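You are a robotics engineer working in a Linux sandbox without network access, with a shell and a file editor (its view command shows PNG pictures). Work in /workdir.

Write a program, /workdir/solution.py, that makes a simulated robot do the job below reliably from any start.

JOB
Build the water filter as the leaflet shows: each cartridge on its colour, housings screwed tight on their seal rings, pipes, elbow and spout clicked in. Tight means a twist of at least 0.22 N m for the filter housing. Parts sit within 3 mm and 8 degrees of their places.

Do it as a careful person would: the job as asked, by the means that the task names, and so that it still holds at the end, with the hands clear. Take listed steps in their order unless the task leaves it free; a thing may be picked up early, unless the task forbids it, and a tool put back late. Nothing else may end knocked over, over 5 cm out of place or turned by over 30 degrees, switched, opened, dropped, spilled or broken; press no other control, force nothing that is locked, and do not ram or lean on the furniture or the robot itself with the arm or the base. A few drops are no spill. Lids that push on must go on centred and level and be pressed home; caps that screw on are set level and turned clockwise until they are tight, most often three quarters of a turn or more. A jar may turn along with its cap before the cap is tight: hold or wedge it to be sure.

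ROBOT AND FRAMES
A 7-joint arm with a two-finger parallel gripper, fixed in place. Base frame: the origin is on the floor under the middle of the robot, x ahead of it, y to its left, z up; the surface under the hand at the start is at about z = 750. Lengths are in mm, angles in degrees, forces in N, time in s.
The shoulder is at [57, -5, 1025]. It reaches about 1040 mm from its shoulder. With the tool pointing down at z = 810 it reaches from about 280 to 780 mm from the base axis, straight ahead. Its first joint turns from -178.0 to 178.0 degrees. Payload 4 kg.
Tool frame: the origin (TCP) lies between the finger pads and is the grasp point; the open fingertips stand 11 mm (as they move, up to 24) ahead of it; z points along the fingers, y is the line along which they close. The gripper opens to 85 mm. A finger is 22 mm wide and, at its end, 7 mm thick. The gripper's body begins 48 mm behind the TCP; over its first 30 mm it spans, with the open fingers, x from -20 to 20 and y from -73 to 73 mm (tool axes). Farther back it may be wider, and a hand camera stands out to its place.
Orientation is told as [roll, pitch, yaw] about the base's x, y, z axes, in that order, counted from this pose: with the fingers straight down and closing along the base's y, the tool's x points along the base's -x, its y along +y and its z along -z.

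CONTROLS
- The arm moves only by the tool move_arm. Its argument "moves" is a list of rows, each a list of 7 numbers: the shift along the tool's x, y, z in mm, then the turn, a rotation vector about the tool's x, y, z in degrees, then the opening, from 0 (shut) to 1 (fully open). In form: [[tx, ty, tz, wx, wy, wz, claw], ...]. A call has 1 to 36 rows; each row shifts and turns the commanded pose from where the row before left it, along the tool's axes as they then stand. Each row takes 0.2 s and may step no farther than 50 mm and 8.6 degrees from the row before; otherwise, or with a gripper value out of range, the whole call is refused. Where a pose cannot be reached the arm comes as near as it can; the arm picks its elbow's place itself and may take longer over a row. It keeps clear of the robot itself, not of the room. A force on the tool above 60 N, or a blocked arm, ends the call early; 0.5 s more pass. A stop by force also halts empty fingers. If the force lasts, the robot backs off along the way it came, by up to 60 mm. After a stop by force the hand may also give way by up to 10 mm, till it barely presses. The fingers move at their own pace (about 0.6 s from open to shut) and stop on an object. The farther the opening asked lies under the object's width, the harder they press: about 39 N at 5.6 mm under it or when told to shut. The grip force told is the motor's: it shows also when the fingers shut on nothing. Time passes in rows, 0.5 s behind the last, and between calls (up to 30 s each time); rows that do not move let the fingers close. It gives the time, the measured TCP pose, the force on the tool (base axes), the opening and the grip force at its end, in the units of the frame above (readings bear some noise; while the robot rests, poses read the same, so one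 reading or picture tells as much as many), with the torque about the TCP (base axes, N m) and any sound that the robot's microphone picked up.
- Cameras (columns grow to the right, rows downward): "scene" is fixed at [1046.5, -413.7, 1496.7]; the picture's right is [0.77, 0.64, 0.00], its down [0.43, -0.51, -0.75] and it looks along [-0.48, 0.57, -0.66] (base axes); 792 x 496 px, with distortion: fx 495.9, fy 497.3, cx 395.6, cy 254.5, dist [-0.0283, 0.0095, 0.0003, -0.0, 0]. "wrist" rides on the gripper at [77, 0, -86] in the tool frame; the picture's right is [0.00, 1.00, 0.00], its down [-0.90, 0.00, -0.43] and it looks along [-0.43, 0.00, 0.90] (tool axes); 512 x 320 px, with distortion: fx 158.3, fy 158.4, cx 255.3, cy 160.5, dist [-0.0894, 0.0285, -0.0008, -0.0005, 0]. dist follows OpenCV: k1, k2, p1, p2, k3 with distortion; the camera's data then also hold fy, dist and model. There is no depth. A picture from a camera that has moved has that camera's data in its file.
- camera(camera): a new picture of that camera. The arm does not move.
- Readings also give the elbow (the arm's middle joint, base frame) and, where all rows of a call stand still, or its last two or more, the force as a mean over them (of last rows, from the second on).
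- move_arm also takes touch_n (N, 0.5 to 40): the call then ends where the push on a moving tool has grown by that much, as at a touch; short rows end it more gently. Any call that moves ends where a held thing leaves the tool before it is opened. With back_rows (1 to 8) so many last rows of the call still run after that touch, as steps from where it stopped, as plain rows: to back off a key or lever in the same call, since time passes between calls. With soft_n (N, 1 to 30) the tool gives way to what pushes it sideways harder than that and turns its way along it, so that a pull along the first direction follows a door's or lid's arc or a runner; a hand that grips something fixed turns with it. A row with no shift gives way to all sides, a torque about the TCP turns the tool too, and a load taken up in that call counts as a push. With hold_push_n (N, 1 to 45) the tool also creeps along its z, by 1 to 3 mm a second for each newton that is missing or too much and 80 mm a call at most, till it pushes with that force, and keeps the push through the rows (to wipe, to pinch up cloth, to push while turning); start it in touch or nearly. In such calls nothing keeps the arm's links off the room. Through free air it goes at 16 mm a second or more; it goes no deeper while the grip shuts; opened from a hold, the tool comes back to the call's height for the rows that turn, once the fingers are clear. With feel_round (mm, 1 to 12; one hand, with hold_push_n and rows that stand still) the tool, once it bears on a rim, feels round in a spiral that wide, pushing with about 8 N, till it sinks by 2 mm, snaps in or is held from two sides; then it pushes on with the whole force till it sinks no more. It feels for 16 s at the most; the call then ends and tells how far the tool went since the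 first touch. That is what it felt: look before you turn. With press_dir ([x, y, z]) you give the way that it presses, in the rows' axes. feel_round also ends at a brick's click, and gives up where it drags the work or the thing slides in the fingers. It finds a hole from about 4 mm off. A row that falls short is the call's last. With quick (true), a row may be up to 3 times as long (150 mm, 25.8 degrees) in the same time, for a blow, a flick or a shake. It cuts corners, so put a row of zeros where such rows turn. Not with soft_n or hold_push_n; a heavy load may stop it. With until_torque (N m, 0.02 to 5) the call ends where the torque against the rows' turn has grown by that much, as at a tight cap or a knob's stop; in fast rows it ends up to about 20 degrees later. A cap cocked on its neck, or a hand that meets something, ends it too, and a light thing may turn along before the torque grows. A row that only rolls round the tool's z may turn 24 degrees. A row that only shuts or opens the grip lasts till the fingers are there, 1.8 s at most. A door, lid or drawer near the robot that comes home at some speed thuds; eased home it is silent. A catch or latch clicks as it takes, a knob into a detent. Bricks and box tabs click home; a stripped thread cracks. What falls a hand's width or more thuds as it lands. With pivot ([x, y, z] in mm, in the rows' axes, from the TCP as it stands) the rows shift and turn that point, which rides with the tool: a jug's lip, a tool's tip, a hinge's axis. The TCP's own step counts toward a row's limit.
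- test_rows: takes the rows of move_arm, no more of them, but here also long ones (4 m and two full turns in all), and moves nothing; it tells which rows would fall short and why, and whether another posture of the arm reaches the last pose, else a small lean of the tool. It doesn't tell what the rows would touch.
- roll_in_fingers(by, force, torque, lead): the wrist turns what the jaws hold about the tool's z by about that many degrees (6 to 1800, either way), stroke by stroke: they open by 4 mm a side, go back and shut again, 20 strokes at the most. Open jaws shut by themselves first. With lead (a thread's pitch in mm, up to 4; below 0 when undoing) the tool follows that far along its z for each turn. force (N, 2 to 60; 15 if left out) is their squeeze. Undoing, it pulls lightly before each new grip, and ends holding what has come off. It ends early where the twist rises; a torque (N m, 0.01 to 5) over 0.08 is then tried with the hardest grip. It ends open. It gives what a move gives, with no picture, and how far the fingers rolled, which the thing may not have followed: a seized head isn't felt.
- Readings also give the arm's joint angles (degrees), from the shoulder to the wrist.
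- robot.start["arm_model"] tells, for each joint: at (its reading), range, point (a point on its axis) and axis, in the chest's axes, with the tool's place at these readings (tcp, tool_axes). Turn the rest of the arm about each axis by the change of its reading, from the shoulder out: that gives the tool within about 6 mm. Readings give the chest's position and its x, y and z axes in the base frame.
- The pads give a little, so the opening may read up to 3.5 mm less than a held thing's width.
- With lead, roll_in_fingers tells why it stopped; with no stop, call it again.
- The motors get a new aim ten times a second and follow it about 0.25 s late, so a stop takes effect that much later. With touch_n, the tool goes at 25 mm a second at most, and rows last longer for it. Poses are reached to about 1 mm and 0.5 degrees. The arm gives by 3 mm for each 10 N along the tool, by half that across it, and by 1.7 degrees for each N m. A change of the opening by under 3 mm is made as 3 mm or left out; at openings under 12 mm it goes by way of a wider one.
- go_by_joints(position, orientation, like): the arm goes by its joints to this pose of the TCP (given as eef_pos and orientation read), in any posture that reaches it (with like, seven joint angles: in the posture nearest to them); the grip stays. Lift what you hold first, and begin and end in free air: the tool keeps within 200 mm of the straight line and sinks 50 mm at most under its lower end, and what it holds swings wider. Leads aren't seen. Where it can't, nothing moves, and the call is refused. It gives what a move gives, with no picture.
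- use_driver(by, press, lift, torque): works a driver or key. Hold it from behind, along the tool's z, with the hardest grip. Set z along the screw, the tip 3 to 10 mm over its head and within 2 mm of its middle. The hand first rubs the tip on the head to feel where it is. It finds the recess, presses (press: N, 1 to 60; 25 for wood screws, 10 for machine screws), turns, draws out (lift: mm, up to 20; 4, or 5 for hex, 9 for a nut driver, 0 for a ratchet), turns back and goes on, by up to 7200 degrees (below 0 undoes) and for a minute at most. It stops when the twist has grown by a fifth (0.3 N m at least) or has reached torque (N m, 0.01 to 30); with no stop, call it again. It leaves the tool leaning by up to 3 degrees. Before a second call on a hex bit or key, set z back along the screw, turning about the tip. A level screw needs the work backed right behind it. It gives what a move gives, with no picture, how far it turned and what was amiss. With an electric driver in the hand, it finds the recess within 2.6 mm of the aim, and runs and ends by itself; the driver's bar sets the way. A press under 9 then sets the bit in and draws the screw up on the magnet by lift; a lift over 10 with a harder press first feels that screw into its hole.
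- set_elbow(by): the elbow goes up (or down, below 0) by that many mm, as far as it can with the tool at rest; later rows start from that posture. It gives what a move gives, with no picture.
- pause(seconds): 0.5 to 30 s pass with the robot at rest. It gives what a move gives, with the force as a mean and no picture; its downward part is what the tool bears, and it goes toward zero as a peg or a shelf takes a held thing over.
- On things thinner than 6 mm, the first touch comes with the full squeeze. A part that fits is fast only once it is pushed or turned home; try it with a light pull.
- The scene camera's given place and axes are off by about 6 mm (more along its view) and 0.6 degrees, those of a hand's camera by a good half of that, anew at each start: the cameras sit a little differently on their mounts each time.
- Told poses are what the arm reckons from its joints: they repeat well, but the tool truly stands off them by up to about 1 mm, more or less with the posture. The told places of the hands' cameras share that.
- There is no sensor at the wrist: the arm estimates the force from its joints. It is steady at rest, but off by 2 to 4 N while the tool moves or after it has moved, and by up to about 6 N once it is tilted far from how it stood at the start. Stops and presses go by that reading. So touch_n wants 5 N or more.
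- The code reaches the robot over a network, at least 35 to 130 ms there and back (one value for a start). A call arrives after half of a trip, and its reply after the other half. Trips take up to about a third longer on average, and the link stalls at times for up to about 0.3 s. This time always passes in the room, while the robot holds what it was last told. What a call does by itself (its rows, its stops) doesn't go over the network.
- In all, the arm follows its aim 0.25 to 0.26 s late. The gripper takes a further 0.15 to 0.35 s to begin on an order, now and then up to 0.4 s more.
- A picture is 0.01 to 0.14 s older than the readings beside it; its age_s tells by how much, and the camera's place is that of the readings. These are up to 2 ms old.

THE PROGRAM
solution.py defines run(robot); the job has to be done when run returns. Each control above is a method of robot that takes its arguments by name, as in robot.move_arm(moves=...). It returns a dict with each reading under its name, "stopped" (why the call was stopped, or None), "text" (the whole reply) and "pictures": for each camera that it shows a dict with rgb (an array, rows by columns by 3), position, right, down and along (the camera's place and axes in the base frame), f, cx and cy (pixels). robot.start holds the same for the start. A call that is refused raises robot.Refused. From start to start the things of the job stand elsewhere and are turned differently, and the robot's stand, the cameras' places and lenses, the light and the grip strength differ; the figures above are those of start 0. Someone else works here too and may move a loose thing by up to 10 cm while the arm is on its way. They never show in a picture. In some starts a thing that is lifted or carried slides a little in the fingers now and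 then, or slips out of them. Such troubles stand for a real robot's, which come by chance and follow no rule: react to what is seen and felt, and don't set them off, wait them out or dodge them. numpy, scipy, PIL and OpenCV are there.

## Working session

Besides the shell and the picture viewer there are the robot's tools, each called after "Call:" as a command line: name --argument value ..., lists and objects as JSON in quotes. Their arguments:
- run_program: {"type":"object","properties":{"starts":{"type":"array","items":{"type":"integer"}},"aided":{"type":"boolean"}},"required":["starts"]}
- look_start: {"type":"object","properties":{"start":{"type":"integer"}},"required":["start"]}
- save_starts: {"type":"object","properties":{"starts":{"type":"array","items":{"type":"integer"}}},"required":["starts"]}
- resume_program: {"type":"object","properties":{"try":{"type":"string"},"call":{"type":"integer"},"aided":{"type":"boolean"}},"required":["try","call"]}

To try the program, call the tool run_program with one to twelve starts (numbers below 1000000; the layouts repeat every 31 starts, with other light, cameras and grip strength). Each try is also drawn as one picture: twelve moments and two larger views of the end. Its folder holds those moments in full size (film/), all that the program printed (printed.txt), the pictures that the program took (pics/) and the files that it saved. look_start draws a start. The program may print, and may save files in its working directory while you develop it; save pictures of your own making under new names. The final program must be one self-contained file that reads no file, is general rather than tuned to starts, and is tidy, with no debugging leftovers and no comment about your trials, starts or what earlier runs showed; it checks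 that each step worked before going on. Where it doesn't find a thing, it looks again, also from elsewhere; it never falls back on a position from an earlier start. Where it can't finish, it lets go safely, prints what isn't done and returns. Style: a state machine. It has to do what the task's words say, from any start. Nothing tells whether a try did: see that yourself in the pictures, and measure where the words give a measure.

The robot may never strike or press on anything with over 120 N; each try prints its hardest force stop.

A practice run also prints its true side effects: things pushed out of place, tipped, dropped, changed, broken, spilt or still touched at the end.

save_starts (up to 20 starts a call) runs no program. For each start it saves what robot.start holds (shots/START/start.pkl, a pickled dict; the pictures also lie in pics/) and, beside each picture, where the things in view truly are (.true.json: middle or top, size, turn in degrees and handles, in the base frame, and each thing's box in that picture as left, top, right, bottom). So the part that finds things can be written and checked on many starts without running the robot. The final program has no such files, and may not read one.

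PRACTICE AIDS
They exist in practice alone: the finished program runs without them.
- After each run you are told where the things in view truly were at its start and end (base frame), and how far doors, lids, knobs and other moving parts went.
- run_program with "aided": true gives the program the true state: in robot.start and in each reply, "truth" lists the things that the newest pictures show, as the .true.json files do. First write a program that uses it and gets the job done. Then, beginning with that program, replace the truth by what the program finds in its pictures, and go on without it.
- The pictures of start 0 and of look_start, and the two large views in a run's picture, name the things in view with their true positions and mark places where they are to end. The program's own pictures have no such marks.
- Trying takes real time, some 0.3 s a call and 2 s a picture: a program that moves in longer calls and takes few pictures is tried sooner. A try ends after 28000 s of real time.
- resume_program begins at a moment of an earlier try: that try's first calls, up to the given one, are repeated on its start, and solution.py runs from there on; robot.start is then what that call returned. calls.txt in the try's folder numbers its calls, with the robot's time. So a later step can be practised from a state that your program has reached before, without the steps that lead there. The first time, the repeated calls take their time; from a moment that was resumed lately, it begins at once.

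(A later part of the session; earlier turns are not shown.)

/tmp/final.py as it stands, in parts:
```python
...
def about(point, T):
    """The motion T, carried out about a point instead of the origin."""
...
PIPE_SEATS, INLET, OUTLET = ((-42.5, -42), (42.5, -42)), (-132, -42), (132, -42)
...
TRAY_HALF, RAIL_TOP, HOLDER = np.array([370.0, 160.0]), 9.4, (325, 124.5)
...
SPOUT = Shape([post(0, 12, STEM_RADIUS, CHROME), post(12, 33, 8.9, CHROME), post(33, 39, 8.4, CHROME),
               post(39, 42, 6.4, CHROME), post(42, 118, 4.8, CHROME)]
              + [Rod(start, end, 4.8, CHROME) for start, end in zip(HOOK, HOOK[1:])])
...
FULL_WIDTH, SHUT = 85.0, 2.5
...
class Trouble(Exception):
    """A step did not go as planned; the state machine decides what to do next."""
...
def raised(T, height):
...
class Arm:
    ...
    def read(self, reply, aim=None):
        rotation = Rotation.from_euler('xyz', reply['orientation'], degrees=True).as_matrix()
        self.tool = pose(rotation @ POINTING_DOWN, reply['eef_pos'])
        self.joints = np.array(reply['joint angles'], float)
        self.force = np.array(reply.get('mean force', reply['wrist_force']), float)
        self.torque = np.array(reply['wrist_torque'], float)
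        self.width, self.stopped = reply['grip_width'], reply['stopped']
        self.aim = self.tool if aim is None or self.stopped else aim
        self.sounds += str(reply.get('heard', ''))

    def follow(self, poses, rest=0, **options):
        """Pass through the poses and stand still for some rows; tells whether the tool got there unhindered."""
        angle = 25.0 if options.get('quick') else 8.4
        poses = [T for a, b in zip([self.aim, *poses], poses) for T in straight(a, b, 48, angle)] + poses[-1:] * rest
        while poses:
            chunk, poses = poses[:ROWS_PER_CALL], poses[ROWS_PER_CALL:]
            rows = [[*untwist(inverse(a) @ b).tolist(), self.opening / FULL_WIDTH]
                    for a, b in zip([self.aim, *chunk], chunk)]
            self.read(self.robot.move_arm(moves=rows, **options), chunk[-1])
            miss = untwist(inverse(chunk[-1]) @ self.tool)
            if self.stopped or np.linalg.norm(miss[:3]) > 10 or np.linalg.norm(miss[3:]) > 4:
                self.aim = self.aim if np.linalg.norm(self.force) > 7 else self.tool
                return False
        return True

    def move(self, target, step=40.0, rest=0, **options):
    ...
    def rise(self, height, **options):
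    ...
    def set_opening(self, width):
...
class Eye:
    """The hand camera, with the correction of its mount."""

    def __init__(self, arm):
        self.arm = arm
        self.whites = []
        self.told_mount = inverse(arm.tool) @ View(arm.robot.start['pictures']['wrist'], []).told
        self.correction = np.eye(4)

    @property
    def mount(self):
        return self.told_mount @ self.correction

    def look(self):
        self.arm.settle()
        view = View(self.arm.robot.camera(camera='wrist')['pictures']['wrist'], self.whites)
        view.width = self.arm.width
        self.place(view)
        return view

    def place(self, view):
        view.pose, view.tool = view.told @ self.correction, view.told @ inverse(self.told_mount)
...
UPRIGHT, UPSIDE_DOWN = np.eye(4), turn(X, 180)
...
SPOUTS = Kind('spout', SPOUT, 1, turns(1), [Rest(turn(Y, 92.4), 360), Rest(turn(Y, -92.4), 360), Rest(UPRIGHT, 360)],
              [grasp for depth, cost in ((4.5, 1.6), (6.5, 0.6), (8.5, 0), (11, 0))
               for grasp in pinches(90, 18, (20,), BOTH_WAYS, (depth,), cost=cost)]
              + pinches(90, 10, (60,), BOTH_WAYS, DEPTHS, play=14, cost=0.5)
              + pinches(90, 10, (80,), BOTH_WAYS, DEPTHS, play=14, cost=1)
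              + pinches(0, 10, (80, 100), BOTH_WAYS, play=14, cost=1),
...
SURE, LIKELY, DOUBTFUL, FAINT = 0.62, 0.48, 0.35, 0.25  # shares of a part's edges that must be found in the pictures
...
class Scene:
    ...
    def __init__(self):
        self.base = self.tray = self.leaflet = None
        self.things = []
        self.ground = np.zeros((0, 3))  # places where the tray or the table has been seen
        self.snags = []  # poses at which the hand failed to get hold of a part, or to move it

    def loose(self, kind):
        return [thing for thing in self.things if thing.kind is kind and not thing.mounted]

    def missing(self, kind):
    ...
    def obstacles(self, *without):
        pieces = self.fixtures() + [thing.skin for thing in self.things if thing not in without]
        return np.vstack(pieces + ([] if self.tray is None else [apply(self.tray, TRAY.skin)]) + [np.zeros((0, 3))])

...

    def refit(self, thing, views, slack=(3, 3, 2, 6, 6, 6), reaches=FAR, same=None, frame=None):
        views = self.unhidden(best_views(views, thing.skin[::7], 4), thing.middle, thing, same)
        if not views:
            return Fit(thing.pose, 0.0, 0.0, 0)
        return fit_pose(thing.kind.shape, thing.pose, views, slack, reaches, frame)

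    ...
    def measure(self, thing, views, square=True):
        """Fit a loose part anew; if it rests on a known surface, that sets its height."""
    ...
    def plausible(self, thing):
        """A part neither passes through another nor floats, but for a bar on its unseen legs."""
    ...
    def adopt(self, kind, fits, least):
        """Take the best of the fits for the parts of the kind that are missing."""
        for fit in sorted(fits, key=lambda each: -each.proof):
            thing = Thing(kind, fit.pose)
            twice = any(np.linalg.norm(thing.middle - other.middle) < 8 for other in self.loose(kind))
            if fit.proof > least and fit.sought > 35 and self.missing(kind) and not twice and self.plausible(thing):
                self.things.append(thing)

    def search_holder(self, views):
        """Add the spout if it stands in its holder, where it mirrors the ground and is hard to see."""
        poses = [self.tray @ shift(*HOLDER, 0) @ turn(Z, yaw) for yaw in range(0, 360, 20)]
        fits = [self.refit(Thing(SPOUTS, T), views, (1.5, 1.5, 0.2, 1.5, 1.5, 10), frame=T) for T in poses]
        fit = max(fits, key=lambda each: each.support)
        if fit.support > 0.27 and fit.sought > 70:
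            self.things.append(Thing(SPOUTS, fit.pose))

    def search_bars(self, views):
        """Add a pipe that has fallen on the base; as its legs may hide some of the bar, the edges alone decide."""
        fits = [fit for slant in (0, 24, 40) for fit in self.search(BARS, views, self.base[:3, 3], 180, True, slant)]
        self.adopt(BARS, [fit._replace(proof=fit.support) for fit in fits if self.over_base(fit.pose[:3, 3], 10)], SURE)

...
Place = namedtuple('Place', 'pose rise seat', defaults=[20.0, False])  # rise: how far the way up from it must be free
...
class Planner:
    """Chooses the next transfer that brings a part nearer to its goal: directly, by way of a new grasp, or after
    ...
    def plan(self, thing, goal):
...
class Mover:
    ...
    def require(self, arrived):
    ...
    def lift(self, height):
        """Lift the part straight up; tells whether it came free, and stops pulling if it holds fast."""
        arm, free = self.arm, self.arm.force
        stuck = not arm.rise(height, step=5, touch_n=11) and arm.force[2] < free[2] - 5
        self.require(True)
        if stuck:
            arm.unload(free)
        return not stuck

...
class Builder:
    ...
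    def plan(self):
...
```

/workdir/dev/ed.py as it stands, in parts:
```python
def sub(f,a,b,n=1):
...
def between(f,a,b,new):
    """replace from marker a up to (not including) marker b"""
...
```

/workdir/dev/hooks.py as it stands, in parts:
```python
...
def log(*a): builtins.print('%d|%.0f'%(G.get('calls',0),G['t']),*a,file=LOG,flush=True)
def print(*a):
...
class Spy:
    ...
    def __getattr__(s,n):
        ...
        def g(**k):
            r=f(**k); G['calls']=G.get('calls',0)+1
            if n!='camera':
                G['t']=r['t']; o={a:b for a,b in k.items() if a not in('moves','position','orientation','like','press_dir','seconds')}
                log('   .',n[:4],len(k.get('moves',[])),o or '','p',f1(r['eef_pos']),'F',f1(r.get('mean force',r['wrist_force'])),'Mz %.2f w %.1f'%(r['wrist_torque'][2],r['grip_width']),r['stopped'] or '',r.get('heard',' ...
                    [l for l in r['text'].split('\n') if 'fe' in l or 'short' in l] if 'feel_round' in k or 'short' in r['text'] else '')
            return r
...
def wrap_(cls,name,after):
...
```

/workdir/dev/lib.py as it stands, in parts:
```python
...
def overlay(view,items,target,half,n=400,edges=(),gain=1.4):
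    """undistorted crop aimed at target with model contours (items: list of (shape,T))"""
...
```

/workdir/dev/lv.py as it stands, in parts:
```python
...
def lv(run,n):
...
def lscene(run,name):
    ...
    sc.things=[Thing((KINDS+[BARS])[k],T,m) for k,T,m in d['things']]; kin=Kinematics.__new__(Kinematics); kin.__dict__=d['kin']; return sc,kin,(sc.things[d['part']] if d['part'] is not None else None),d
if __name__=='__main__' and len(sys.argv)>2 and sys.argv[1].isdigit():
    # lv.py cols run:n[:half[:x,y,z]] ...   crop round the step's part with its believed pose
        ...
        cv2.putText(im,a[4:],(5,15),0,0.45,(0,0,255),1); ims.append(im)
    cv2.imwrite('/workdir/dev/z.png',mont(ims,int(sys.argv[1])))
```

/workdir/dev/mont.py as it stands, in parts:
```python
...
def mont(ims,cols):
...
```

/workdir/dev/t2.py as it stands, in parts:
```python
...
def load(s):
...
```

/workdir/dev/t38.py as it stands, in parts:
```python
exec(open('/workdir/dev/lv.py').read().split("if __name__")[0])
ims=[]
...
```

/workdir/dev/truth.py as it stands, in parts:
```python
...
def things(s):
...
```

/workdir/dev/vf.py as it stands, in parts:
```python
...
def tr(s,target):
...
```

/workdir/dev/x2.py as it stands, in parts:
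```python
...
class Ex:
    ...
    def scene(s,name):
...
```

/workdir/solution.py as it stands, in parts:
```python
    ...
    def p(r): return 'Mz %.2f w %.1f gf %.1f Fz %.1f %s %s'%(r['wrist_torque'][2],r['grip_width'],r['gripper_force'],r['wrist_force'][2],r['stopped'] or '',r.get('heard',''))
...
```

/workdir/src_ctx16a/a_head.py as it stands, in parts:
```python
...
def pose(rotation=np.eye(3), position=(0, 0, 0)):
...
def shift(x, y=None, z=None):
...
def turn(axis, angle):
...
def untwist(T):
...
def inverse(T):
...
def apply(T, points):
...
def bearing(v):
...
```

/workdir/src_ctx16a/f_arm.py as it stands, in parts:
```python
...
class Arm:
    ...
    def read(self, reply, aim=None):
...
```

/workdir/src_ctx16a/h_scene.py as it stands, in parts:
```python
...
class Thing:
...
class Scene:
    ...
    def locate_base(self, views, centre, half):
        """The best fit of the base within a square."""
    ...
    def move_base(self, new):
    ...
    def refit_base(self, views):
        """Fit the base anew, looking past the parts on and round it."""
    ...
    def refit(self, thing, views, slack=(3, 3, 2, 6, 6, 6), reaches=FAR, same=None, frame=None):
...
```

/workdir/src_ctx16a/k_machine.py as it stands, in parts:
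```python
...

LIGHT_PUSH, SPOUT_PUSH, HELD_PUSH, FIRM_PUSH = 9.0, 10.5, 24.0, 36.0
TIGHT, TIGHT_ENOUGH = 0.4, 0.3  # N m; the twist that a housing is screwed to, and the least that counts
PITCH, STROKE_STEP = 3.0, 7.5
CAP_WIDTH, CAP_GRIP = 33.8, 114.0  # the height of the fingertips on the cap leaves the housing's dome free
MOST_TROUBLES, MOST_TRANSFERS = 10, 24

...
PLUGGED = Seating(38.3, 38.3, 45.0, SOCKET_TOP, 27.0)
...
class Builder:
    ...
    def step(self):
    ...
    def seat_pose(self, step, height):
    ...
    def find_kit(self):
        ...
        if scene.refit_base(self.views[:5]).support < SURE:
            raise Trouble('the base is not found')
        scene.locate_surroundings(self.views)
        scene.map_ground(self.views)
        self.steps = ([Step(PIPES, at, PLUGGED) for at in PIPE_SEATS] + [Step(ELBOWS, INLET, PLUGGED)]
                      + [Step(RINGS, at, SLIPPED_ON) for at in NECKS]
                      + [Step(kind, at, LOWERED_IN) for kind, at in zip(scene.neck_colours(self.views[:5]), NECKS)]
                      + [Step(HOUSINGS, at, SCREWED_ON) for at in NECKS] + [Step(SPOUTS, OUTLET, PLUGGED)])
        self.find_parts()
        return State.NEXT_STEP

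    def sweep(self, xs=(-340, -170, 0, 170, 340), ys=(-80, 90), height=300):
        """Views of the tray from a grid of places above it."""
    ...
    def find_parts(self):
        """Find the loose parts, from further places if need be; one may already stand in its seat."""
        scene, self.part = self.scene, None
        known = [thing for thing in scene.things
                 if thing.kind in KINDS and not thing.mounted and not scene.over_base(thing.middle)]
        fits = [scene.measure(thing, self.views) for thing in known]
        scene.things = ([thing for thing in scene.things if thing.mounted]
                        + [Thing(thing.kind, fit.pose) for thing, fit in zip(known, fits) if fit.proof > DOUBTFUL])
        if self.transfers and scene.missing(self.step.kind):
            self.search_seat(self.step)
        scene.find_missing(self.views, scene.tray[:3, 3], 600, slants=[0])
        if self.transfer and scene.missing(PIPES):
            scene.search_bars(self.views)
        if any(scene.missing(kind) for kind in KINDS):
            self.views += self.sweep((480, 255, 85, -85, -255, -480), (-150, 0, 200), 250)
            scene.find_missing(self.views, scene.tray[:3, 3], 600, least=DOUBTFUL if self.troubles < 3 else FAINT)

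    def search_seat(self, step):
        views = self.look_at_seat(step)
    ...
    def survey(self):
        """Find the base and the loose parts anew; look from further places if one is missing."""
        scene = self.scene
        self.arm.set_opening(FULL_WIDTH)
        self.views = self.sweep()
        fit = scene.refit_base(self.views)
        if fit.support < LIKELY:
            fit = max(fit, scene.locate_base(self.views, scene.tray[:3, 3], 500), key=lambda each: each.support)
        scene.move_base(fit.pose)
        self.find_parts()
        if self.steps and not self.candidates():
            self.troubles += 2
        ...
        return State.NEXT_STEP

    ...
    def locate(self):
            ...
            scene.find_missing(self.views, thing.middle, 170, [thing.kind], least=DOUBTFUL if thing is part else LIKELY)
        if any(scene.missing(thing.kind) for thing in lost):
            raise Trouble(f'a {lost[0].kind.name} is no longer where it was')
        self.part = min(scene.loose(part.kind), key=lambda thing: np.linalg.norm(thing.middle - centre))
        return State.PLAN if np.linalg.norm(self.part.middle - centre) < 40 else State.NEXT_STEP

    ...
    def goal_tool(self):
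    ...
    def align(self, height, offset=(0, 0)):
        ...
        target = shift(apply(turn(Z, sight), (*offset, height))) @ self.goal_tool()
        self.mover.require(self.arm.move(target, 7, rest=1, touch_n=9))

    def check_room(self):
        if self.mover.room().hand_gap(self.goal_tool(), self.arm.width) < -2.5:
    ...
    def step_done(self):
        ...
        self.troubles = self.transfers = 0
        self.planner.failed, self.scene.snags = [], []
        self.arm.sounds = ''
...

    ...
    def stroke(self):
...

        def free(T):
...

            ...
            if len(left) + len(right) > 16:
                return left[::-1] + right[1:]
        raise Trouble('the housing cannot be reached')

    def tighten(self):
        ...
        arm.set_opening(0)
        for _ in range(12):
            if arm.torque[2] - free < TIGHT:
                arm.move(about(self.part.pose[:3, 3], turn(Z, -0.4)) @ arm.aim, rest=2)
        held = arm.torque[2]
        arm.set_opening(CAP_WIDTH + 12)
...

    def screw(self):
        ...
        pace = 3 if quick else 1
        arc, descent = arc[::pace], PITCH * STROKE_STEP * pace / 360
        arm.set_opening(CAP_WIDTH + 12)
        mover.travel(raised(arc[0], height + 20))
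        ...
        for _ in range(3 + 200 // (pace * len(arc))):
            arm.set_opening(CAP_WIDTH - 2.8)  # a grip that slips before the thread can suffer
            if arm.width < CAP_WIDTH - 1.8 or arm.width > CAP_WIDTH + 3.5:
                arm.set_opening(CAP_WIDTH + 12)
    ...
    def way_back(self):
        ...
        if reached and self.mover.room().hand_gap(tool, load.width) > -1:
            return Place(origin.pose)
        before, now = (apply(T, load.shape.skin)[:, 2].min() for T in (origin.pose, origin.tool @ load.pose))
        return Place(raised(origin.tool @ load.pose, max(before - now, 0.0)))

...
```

```bash
cd /workdir; cat > dev/t40.py <<'E'
exec(open('/workdir/dev/lv.py').read().split("if __name__")[0])
run='035_start253'
sc,kin,part,d=lscene(run,'plan158')
H=apply(sc.tray,(*HOLDER,70)); print(H)
vs=[lv(run,n) for n in range(165,195)]
good=sorted(vs,key=lambda v:np.linalg.norm(v.pose[:3,3]-H))[:6]
ims=[]
for v in good:
    im=overlay(v,[],H,110,n=330,gain=1.2); cv2.putText(im,str(v.n),(5,15),0,0.45,(0,0,255),1); ims.append(im)
cv2.imwrite('/workdir/dev/z.png',mont(ims,3))
E
python3 dev/t40.py; ls runs/035_start253/v | grep plan | tail -2; sed -n 110,312p src/i_plan.py | grep -n "def lift" -A8
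```

```text
[759.58 154.37 824.7 ]
plan89.pkl
plan97.pkl
53:    def lift(self, thing):
54-        """How far a part goes straight up to come free of what it stands in or over."""
55-        if thing.kind is HOUSINGS and self.scene.over_base(thing.middle) and thing.pose[2, 2] > 0.9:
56-            return max(TRAY_Z + DECK + 105 - thing.pose[2, 3], 20.0)
57-        return 40.0 if thing.kind is SPOUTS else 20.0
58-
59-    def starts(self, thing, grasps, *without):
60-        """How each grasp can take the part where it is."""
61-        room, place = self.room(thing, *without), Place(thing.pose, self.lift(thing))
```

View /workdir/dev/z.png

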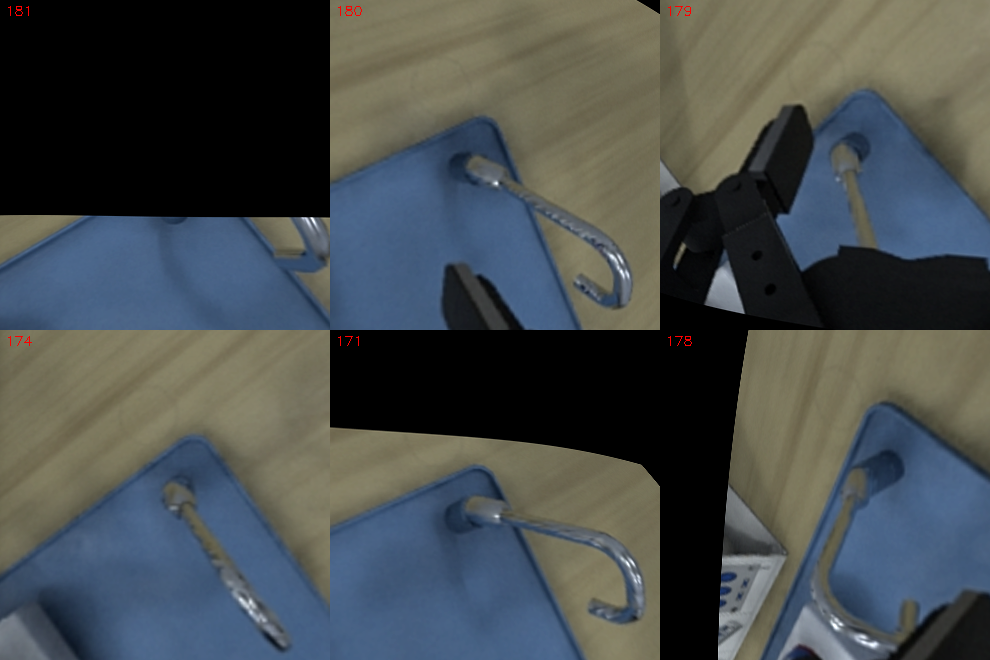

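```bash
cd /workdir; cat > dev/t40.py <<'E'
exec(open('/workdir/dev/lv.py').read().split("if __name__")[0])
import time
run='035_start253'
sc,kin,part,d=lscene(run,'plan158'); sc.things.remove(part)
for rng in ((165,177),(165,195)):
  vs=[lv(run,n) for n in range(*rng)]
  t0=time.time(); R=[]
  for yaw in range(0,360,20):
    T=sc.tray@shift(*HOLDER,36)@turn(Z,yaw)@turn(X,27)@shift(0,0,-18)
    f=sc.refit(Thing(SPOUTS,T),vs,(3,3,4,8,8,10),frame=T@shift(0,0,18))
    R.append((f.support,f.proof,f.sought,yaw,np.round(untwist(inverse(T)@f.pose),1).tolist()))
  print(time.time()-t0)
  for r in sorted(R)[::-1][:5]: print(np.round(r[:4],2),r[4])
E
cat > dev/t41.py <<'E'
exec(open('/workdir/dev/lv.py').read().split("if __name__")[0])
import re,glob
run='035_start254'
L=open(f'/workdir/runs/{run}/log.txt').read().split('\n')
def views(a,b): return [lv(run,int(l.split()[-1])) for l in L if '  view ' in l and a<=int(l.split('|')[0])<=b]
plans=sorted(int(p.split('plan')[-1][:-4]) for p in glob.glob(f'/workdir/runs/{run}/v/plan*'))
for a,b in ((776,806),(815,845),(883,914),(926,957)):
    vs=views(a,b); sc,kin,part,d=lscene(run,'plan%d'%max(p for p in plans if p<views(776,806)[0].n))
    f=sc.locate_base(vs,sc.tray[:3,3],500); print(len(vs),'%.2f/%d'%(f.support,f.sought),f.pose[:3,3],bearing(f.pose[:3,0]))
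    sc.move_base(f.pose); f=sc.refit_base(vs); print('   refit %.2f/%d'%(f.support,f.sought),f.pose[:3,3],bearing(f.pose[:3,0]))
    if a==776:
        ims=[overlay(v,[(BASE,f.pose)],f.pose[:3,3],230,n=330,gain=1.2) for v in vs[2:8]]; cv2.imwrite('/workdir/dev/z.png',mont(ims,3))
E
python3 dev/t40.py & python3 dev/t41.py; wait
```

```text
1.7629363536834717
[  0.43   0.08 330.    20.  ] [2.9, -2.8, 4.2, 0.3, -3.7, -7.1]
[  0.37   0.   338.     0.  ] [3.3, -3.1, 5.4, -3.1, 1.1, 0.1]
[  0.21   0.   305.    40.  ] [-0.1, -2.5, 4.7, -0.6, -5.3, 0.2]
[  0.13   0.   216.   200.  ] [3.6, 6.3, 4.2, 4.1, -12.7, -0.0]
[  0.13   0.   291.   240.  ] [4.6, 3.4, 1.6, -2.0, -3.2, 21.1]
1.8986637592315674
[  0.5   0.  446.   20. ] [2.3, -1.8, 8.8, 0.2, -4.0, 13.3]
[  0.34   0.16 444.     0.  ] [2.4, -3.8, 2.6, -2.2, 3.6, -3.4]
[  0.17   0.   415.   280.  ] [2.5, 0.4, 7.6, -2.8, -2.0, -8.9]
[  0.15   0.   481.    40.  ] [-2.2, -2.7, 4.0, -0.5, -1.7, 2.6]
[  0.14   0.   423.   340.  ] [3.2, 0.2, 2.6, -0.9, 2.0, -21.1]
10 0.14/1454 [529.75 343.13 755.78] -38.849729299828894
   refit 0.28/169 [530.44 343.2  755.42] -39.26953419155515
10 0.22/1417 [548.86 299.93 758.94] -21.689583104179558
   refit 0.70/152 [548.84 300.16 756.28] -21.736426122079834
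10 0.24/1442 [499.88 282.   755.06] -30.356431598148617
   refit 0.68/153 [500.07 282.23 754.85] -30.492256335946674
10 0.24/1323 [490.81 329.93 758.74] -15.698942533475574
   refit 0.65/150 [490.87 330.03 756.56] -15.72426940862865
```

View /workdir/dev/z.png

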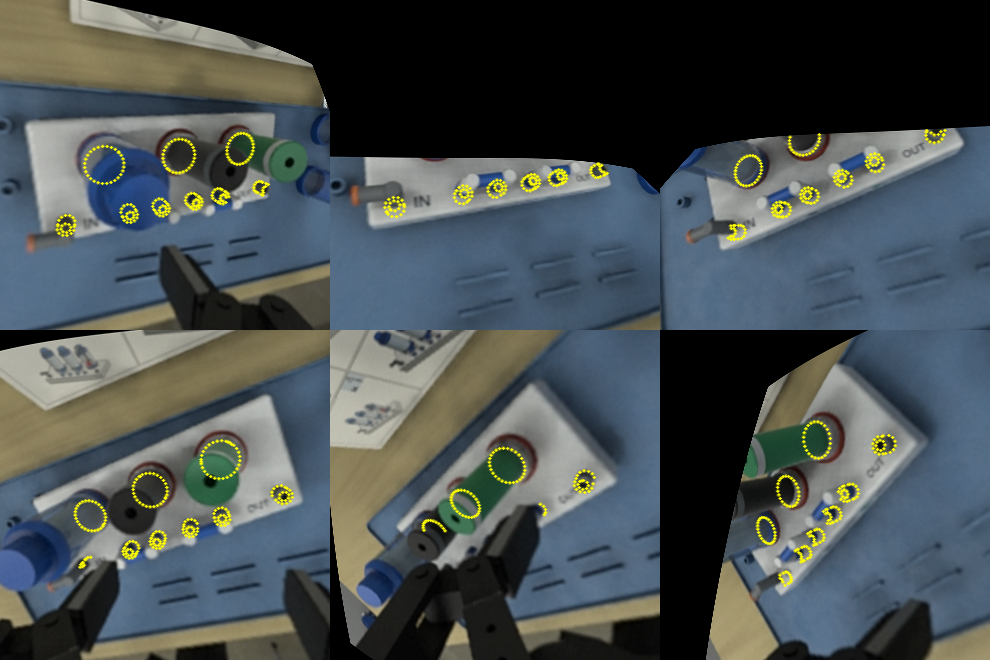

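```bash
cd /workdir; grep -n "^def fit_pose" -A42 src/d_view.py; grep -n "^Fit\|^FAR\|NEAR =" src/*.py
```

```text
223:def fit_pose(shape, guess, views, slack, reaches=FAR, frame=None, nudge=np.zeros(6)):
224-    """Fit a shape to its edges in the views.
225-
226-    slack tells how far the pose is expected to differ from the guess: shifts along and turns about the axes of
227-    `frame` (by default level, at the shape's middle). The search begins `nudge` away from the guess.
228-    """
229-    frame = shift(apply(guess, shape.middle)) if frame is None else frame
230-    relative, slack = inverse(frame) @ guess, np.r_[slack, 0.6 if CHROME in shape.colour else 0.15]
231-    state = np.r_[nudge, 0.0]  # the last entry is how much wider than the shape its picture is, in pixels
232-    found = []
233-
234-    def errors(state):
235-        T = frame @ twist(state) @ relative
236-        return np.concatenate([edge_errors(edges, T) + state[6] for edges in found])
237-
238-    for reach in reaches:
239-        found = [find_edges(view, shape, frame @ twist(state) @ relative, reach) for view in views]
240-        weights = np.concatenate([edges.weights for edges in found])
241-        if np.count_nonzero(weights) < 6:
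242-            return Fit(guess, 0.0, 0.0, len(weights))
243-        for _ in range(3):
244-            now = errors(state)
245-            slopes = np.array([(errors(state + step) - now) / 0.05 for step in 0.05 * np.eye(7)]).T
246-            trust = weights / (1 + (now / (0.25 * reach)) ** 2) / 0.6 ** 2
247-            stiffness = (slopes.T * trust) @ slopes + np.diag(slack ** -2.0)
248-            state = state - np.linalg.solve(stiffness, (slopes.T * trust) @ now + state / slack ** 2)
249-    sections = np.concatenate([edges.sections for edges in found])
250-    contrasts = np.concatenate([edges.contrasts for edges in found])
251-    agreeing = np.sqrt(weights) * (np.abs(errors(state)) < 1.0)
252-
253-    def share(hits, counts):
254-        """The share of hits, held down by the section that has the fewest."""
255-        overall = hits.sum() / counts.sum()
256-        fewest = ((np.bincount(sections, hits) + 3 * overall) / (np.bincount(sections, counts) + 3)).min()
257-        return float(np.sqrt(overall * fewest))
258-
259-    T = frame @ twist(state) @ relative
260-    proof = share(agreeing * contrasts, np.ones(len(agreeing))) * ramp(colour_share(shape, T, views), 0.55, 0.82)
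261-    return Fit(T, share(agreeing, np.maximum(agreeing, 0.25 + 0.75 * contrasts)), proof, len(agreeing))
262-
263-
src/d_view.py:117:FAR, NEAR = (6, 5, 4, 3, 2, 2), (4, 3, 2, 2)  # how many pixels away the edges are sought, round after round
src/d_view.py:125:Fit = namedtuple('Fit', 'pose support proof sought')
```

```bash
cd /workdir; cat > /tmp/e1.py <<'E'
exec(open('/workdir/dev/ed.py').read())
# lift
sub('j_move','''        stuck = not arm.rise(height, step=5, touch_n=11) and arm.force[2] < free[2] - 5
''','''        stuck = not arm.rise(height, step=5, touch_n=11) and (bool(arm.stopped) or arm.force[2] < free[2] - 5)
''')
# scene
sub('h_scene','''        self.snags = []  # poses at which the hand failed to get hold of a part, or to move it
''','''        self.snags = []  # poses at which the hand failed to get hold of a part, or to move it
        self.ghosts = []  # places where a part seemed to be, but was not on a closer look
        self.suspected = []  # parts that have not been seen, but that the hand should keep clear of
''')
sub('h_scene','''[thing.skin for thing in self.things if thing not in without]
        return np.vstack(pieces +''','''[thing.skin for thing in self.things + self.suspected if thing not in without]
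        return np.vstack(pieces +''')
sub('h_scene','''    def refit(self, thing, views, slack''','''    def follow_base(self, views):
        """Fit the base anew and, if it has been moved, seek it all over the tray; tells whether it is found."""
        fit = self.refit_base(views)
        if fit.support < LIKELY:
            found = self.locate_base(views, self.tray[:3, 3], 500).pose
            for x, y in product((0, -8, 8), repeat=2):
                self.move_base(found @ shift(x, y, 0))
                fit = max(fit, self.refit_base(views), key=lambda each: each.support)
        self.move_base(fit.pose)
        return fit.support > DOUBTFUL

    def refit(self, thing, views, slack''')
sub('h_scene','''            if fit.proof > least and fit.sought > 35 and self.missing(kind) and not twice and self.plausible(thing):
''','''            ghostly = sum(np.linalg.norm(thing.middle - ghost) < 30 for ghost in self.ghosts) > 1
            seen = fit.proof > (max(least, LIKELY) if ghostly else least) and fit.sought > 35
            if seen and self.missing(kind) and not twice and self.plausible(thing):
''')
between('h_scene','    def search_holder','    def search_bars','''    def search_holder(self, views):
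        """Add the spout if it stands in its holder, or leans in its mouth; it mirrors the ground and is hard to see."""
        for height, lean, slack, least in ((0, UPRIGHT, (1.5, 1.5, 0.2, 1.5, 1.5, 10), 0.27),
                                           (36, turn(X, 27) @ shift(0, 0, -13), (3, 3, 4, 8, 8, 10), DOUBTFUL)):
            pivots = [self.tray @ shift(*HOLDER, height) @ turn(Z, yaw) for yaw in range(0, 360, 20)]
            fits = [self.refit(Thing(SPOUTS, T @ lean), views, slack, frame=T) for T in pivots]
            fit = max(fits, key=lambda each: each.support)
            if fit.support > least and fit.sought > 70:
                self.things.append(Thing(SPOUTS, fit.pose))
                return

''')
# machine
sub('k_machine','''        if self.transfers and scene.missing(self.step.kind):
            self.search_seat(self.step)
''','''        if self.transfers and scene.missing(self.step.kind):
            scene.suspected = [Thing(self.step.kind, self.seat_pose(self.step, self.step.seating.rim))]
            self.search_seat(self.step)
''')
sub('k_machine','''least=DOUBTFUL if self.troubles < 3 else FAINT)
''','''least=DOUBTFUL if self.troubles < 3 else FAINT)
        scene.suspected = []
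''')
between('k_machine','''        scene = self.scene
        self.arm.set_opening(FULL_WIDTH)
        self.views = self.sweep()''','''        self.find_parts()
        if self.steps and not''','''        self.arm.set_opening(FULL_WIDTH)
        self.views = self.sweep()
        if not self.scene.follow_base(self.views):
            self.troubles += 1
            raise Trouble('the base is not found')
''')
sub('k_machine','''        if any(scene.missing(thing.kind) for thing in lost):
            raise''','''        if any(scene.missing(thing.kind) for thing in lost):
            scene.ghosts += [thing.middle for thing in lost]
            raise''')
sub('k_machine','''self.planner.failed, self.scene.snags = [], []''','''self.planner.failed, self.scene.snags, self.scene.ghosts = [], [], []''')
sub('k_machine','''        self.mover.require(self.arm.move(target, 7, rest=1, touch_n=9))

''','''        if not self.arm.move(target, 7, rest=1, touch_n=9):
            self.allow_for_slide()

    def allow_for_slide(self):
        """A plug that meets its socket too soon hangs that much lower in the fingers; reckon with that."""
        arm, mover, seating = self.arm, self.mover, self.step.seating
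        drop = arm.tool[2, 3] - self.goal_tool()[2, 3] - (seating.rim - seating.release)
        mover.require(seating is PLUGGED and bool(arm.stopped) and -2 < drop < 18)
        self.grip = inverse(arm.tool) @ raised(arm.tool @ mover.load.pose, -max(drop, 0))
        mover.load = mover.load._replace(pose=self.grip)
        mover.require(arm.rise(3.5, rest=1))

''')
sub('k_machine','''            return Place(origin.pose)
''','''            return Place(origin.pose, 40.0 if load.shape is SPOUT else 20.0)
''')
# screwing
sub('k_machine','''        for _ in range(12):
            if arm.torque[2] - free < TIGHT:
                arm.move(about(self.part.pose[:3, 3], turn(Z, -0.4)) @ arm.aim, rest=2)
''','''        for angle in WIND_UP:
            if arm.torque[2] - free < TIGHT:
                arm.move(about(self.part.pose[:3, 3], turn(Z, -angle)) @ arm.aim, rest=2)
''')
sub('k_machine','''PITCH, STROKE_STEP = 3.0, 7.5
''','''PITCH, STROKE_STEP = 3.0, 7.5
WIND_UP = [0.4] * 6 + [0.8] * 4 + [1.5] * 10  # the steps of the last turn; together less than three steps of a stroke
''')
sub('k_machine','''                return left[::-1] + right[1:]
''','''                return (left[::-1] + right[1:])[:-3]  # the rest is left for winding up
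''')
sub('k_machine','''arc, descent = arc[::pace], PITCH * STROKE_STEP * pace / 360
''','''arc, descent, squeeze = arc[::pace], PITCH * STROKE_STEP * pace / 360, 2.8
''')
sub('k_machine','''arm.set_opening(CAP_WIDTH - 2.8)  # a grip''','''arm.set_opening(CAP_WIDTH - squeeze)  # a grip''')
sub('k_machine','''            if arm.width < CAP_WIDTH - 1.8 or arm.width''','''            squeeze += 0.5 * (arm.grip_force < WEAK_GRIP and squeeze < 4)
            if arm.width < CAP_WIDTH - 1.8 or arm.width''')
sub('k_machine','''LIGHT_PUSH, SPOUT_PUSH, HELD_PUSH, FIRM_PUSH = 9.0, 10.5, 24.0, 36.0
''','''LIGHT_PUSH, SPOUT_PUSH, HELD_PUSH, FIRM_PUSH, WEAK_GRIP = 9.0, 10.5, 24.0, 36.0, 10.0
''')
sub('f_arm','''        self.width, self.stopped = reply['grip_width'], reply['stopped']
''','''        self.width, self.grip_force, self.stopped = reply['grip_width'], reply['gripper_force'], reply['stopped']
''')
E
python3 /tmp/e1.py; cat src/[a-z]_*.py > /tmp/final.py; python3 dev/lint.py; awk 'length>120' /tmp/final.py; grep -h -A45 " SURVEY " runs/03[1-5]_start*/log.txt | grep " base " | awk '{split($3,a,"/"); if (a[2]>90) print a[1]}' | sort -n | head -20 | tr '\n' ' '; grep -n "def screw" -A40 src/k_machine.py | sed -n 8,26p; sed -n 70,100p dev/hooks.py
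```

```text
once: ['__post_init__']
2535 lines; >120: 0 >130: 0 >140: 0 120
0.00 0.02 0.02 0.03 0.03 0.04 0.05 0.05 0.08 0.15 0.15 0.50 0.57 0.67 0.67 0.69 0.70 0.70 0.71 0.73 593-        arc, descent, squeeze = arc[::pace], PITCH * STROKE_STEP * pace / 360, 2.8
594-        arm.set_opening(CAP_WIDTH + 12)
595-        mover.travel(raised(arc[0], height + 20))
596-        arm.settle()
597-        mover.require(arm.move(raised(arc[0], height), 7, touch_n=9))
598-        for _ in range(3 + 200 // (pace * len(arc))):
599-            arm.set_opening(CAP_WIDTH - squeeze)  # a grip that slips before the thread can suffer
600-            squeeze += 0.5 * (arm.grip_force < WEAK_GRIP and squeeze < 4)
601-            if arm.width < CAP_WIDTH - 1.8 or arm.width > CAP_WIDTH + 3.5:
602-                arm.set_opening(CAP_WIDTH + 12)
603-                raise Trouble('the fingers did not close on the cap')
604-            heights = np.maximum(height - descent * np.arange(len(arc)), 0)
605-            stopped = not arm.follow([raised(T, h) for T, h in zip(arc, heights)][1:], until_torque=TIGHT, quick=quick)
606-            arm.set_opening(CAP_WIDTH + 12)
607-            reached = int(np.argmin([np.linalg.norm(untwist(inverse(T) @ arm.tool)[3:]) for T in arc]))
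608-            height = heights[reached]
609-            tight = (stopped or height == 0) and self.tighten()
610-            if tight:
611-                break
        def mk(n,f):
            def g(s):
                G['state']=n; log(n.upper(),len(s.done),s.step.kind.name if s.steps else '','real %d'%(time.time()-G['t0']))
                if n=='next_step':
                    dump_scene('step%d'%len(s.done))
                    if 'hook' in G and G['hook'](s): return State.END
                return f(s)
            return g
        setattr(Builder,st.name.lower(),mk(st.name.lower(),getattr(Builder,st.name.lower())))
def run(robot):
    b=G['B']=Builder(Spy(robot))
    try: b.run()
    except Exception: log(traceback.format_exc()); builtins.print(traceback.format_exc()[-600:])
    builtins.print('done %d t=%d real=%d'%(len(b.done),G['t'],time.time()-G['t0']),' | '.join(G['tr']))
```

```bash
cd /workdir; cat > /tmp/e2.py <<'E'
exec(open('/workdir/dev/ed.py').read())
sub('j_move','(bool(arm.stopped) or arm.force[2] < free[2] - 5)','(arm.touched or arm.force[2] < free[2] - 5)')
sub('k_machine','''"""A plug that meets its socket too soon hangs that much lower in the fingers; reckon with that."""''','''"""If the spout meets its socket too soon, it hangs that much lower in the fingers than the picture told."""''')
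sub('k_machine','seating is PLUGGED and bool(arm.stopped) and -2','self.step.kind is SPOUTS and arm.touched and -2')
sub('f_arm','''    def follow(self, poses, rest=0''','''    @property
    def touched(self):
        return 'force' in (self.stopped or '')

    def follow(self, poses, rest=0''')
E
python3 /tmp/e2.py; sed -i "s/'Mz %.2f w %.1f'%(r\['wrist_torque'\]\[2\],r\['grip_width'\])/'Mz %.2f w %.1f g%.0f'%(r['wrist_torque'][2],r['grip_width'],r['gripper_force'])/" dev/hooks.py
cat >> dev/hooks.py <<'E'
wrap_(Builder,'allow_for_slide',lambda s,r:log(' SLIDE allowed'))
E
cat > dev/t41.py <<'E'
exec(open('/workdir/dev/lv.py').read().split("if __name__")[0])
import re,glob,time
run='035_start254'
L=open(f'/workdir/runs/{run}/log.txt').read().split('\n')
def views(a,b): return [lv(run,int(l.split()[-1])) for l in L if '  view ' in l and a<=int(l.split('|')[0])<=b]
plans=sorted(int(p.split('plan')[-1][:-4]) for p in glob.glob(f'/workdir/runs/{run}/v/plan*'))
for a,b in ((776,806),(815,845)):
    vs=views(a,b); sc,kin,part,d=lscene(run,'plan%d'%max(p for p in plans if p<views(776,806)[0].n)); t0=time.time()
    print(sc.follow_base(vs),time.time()-t0); f=sc.refit_base(vs); print('   refit %.2f/%d'%(f.support,f.sought),f.pose[:3,3],bearing(f.pose[:3,0]))
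run='035_start253'
sc,kin,part,d=lscene(run,'plan158'); sc.things.remove(part)
vs=[lv(run,n) for n in range(165,177)]
sc.search_holder(vs); t=sc.things[-1]; print(t.kind.name,t.pose[:3,2]); f=sc.measure(t,vs); print(f.support); t.pose=f.pose
t0=time.time(); tr=Planner(sc,kin).plan(t,Place(sc.base@shift(*OUTLET,38.3),27,True)); print(tr.cost,tr.place.seat,tr.grasp.width,time.time()-t0)
E
cat dev/lib.py | head -5; cat dev/mk.sh; cat src/[a-z]_*.py > /tmp/final.py; python3 dev/lint.py; (python3 dev/t6.py 031_start218 2>&1 | tail -15) & python3 dev/t41.py; wait; cat dev/v2.py; sed -n 1,12p dev/vf.py
```

```text
import glob,sys,pickle,json,time
sys.path.insert(0,'/workdir/dev')
for f in sorted(glob.glob('/workdir/src/[a-z]_*.py')): exec(compile(open(f).read(),f,'exec'))
from mont import mont
from truth import things
#!/bin/bash
cd /workdir; cat src/[a-z]_*.py dev/hooks.py "$@" > solution.py; python3 -m py_compile solution.py
once: ['__post_init__']
2539 lines; >120: 0 >130: 0 >140: 0 120
031_start218 13s missing [] off []
True 6.6360180377960205
   refit 0.49/182 [535.27 346.17 755.54] -41.62403982911655
True 6.332008600234985
   refit 0.66/110 [548.88 300.15 755.8 ] -21.685683019753014
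spout [-0.26 -0.41  0.87]
0.3855806868211963
6.08737829909776 True 18 6.177318811416626
wrap_(Builder,'tighten',lambda s,r:log(' tight',r))
def hook(s):
    if G['t']>3200: return True
G['hook']=hook
wrap_(Planner,'shove',lambda s,r,*a:log(' shove',r and [f1(apply(T,(0,0,fingertip(0)))) for T in r]))
# focused tests, chosen by START//3100: 1 spout only, 2 cartridge drops, 3 housing drops, 4 plug drops, 5 rings only, 6 ring drops
MODE=START//3100; RNG=np.random.default_rng(START)
_fk=Builder.find_kit
def fk(s):
    r=_fk(s)
    keep={1:[12],2:[6,7,8],3:[9,10],4:[0,1],9:[0,1],5:[3,4,5],6:[3,4,5],7:[12]}.get(MODE)
    if keep:
        if MODE in(1,7):
            ph=[apply(s.seat_pose(st,st.seating.home),st.kind.shape.skin) for st in s.steps[:3]+s.steps[9:12]]; fx=Scene.fixtures
            s.scene.fixtures=lambda:fx(s.scene)+ph
        s.steps=[s.steps[k] for k in keep]; G['n_steps']=len(keep)
    return r
```

```bash
cd /workdir; dev/mk.sh dev/v2.py dev/vf.py; cp -r src src_ctx16b
```

```text
(no output)
```

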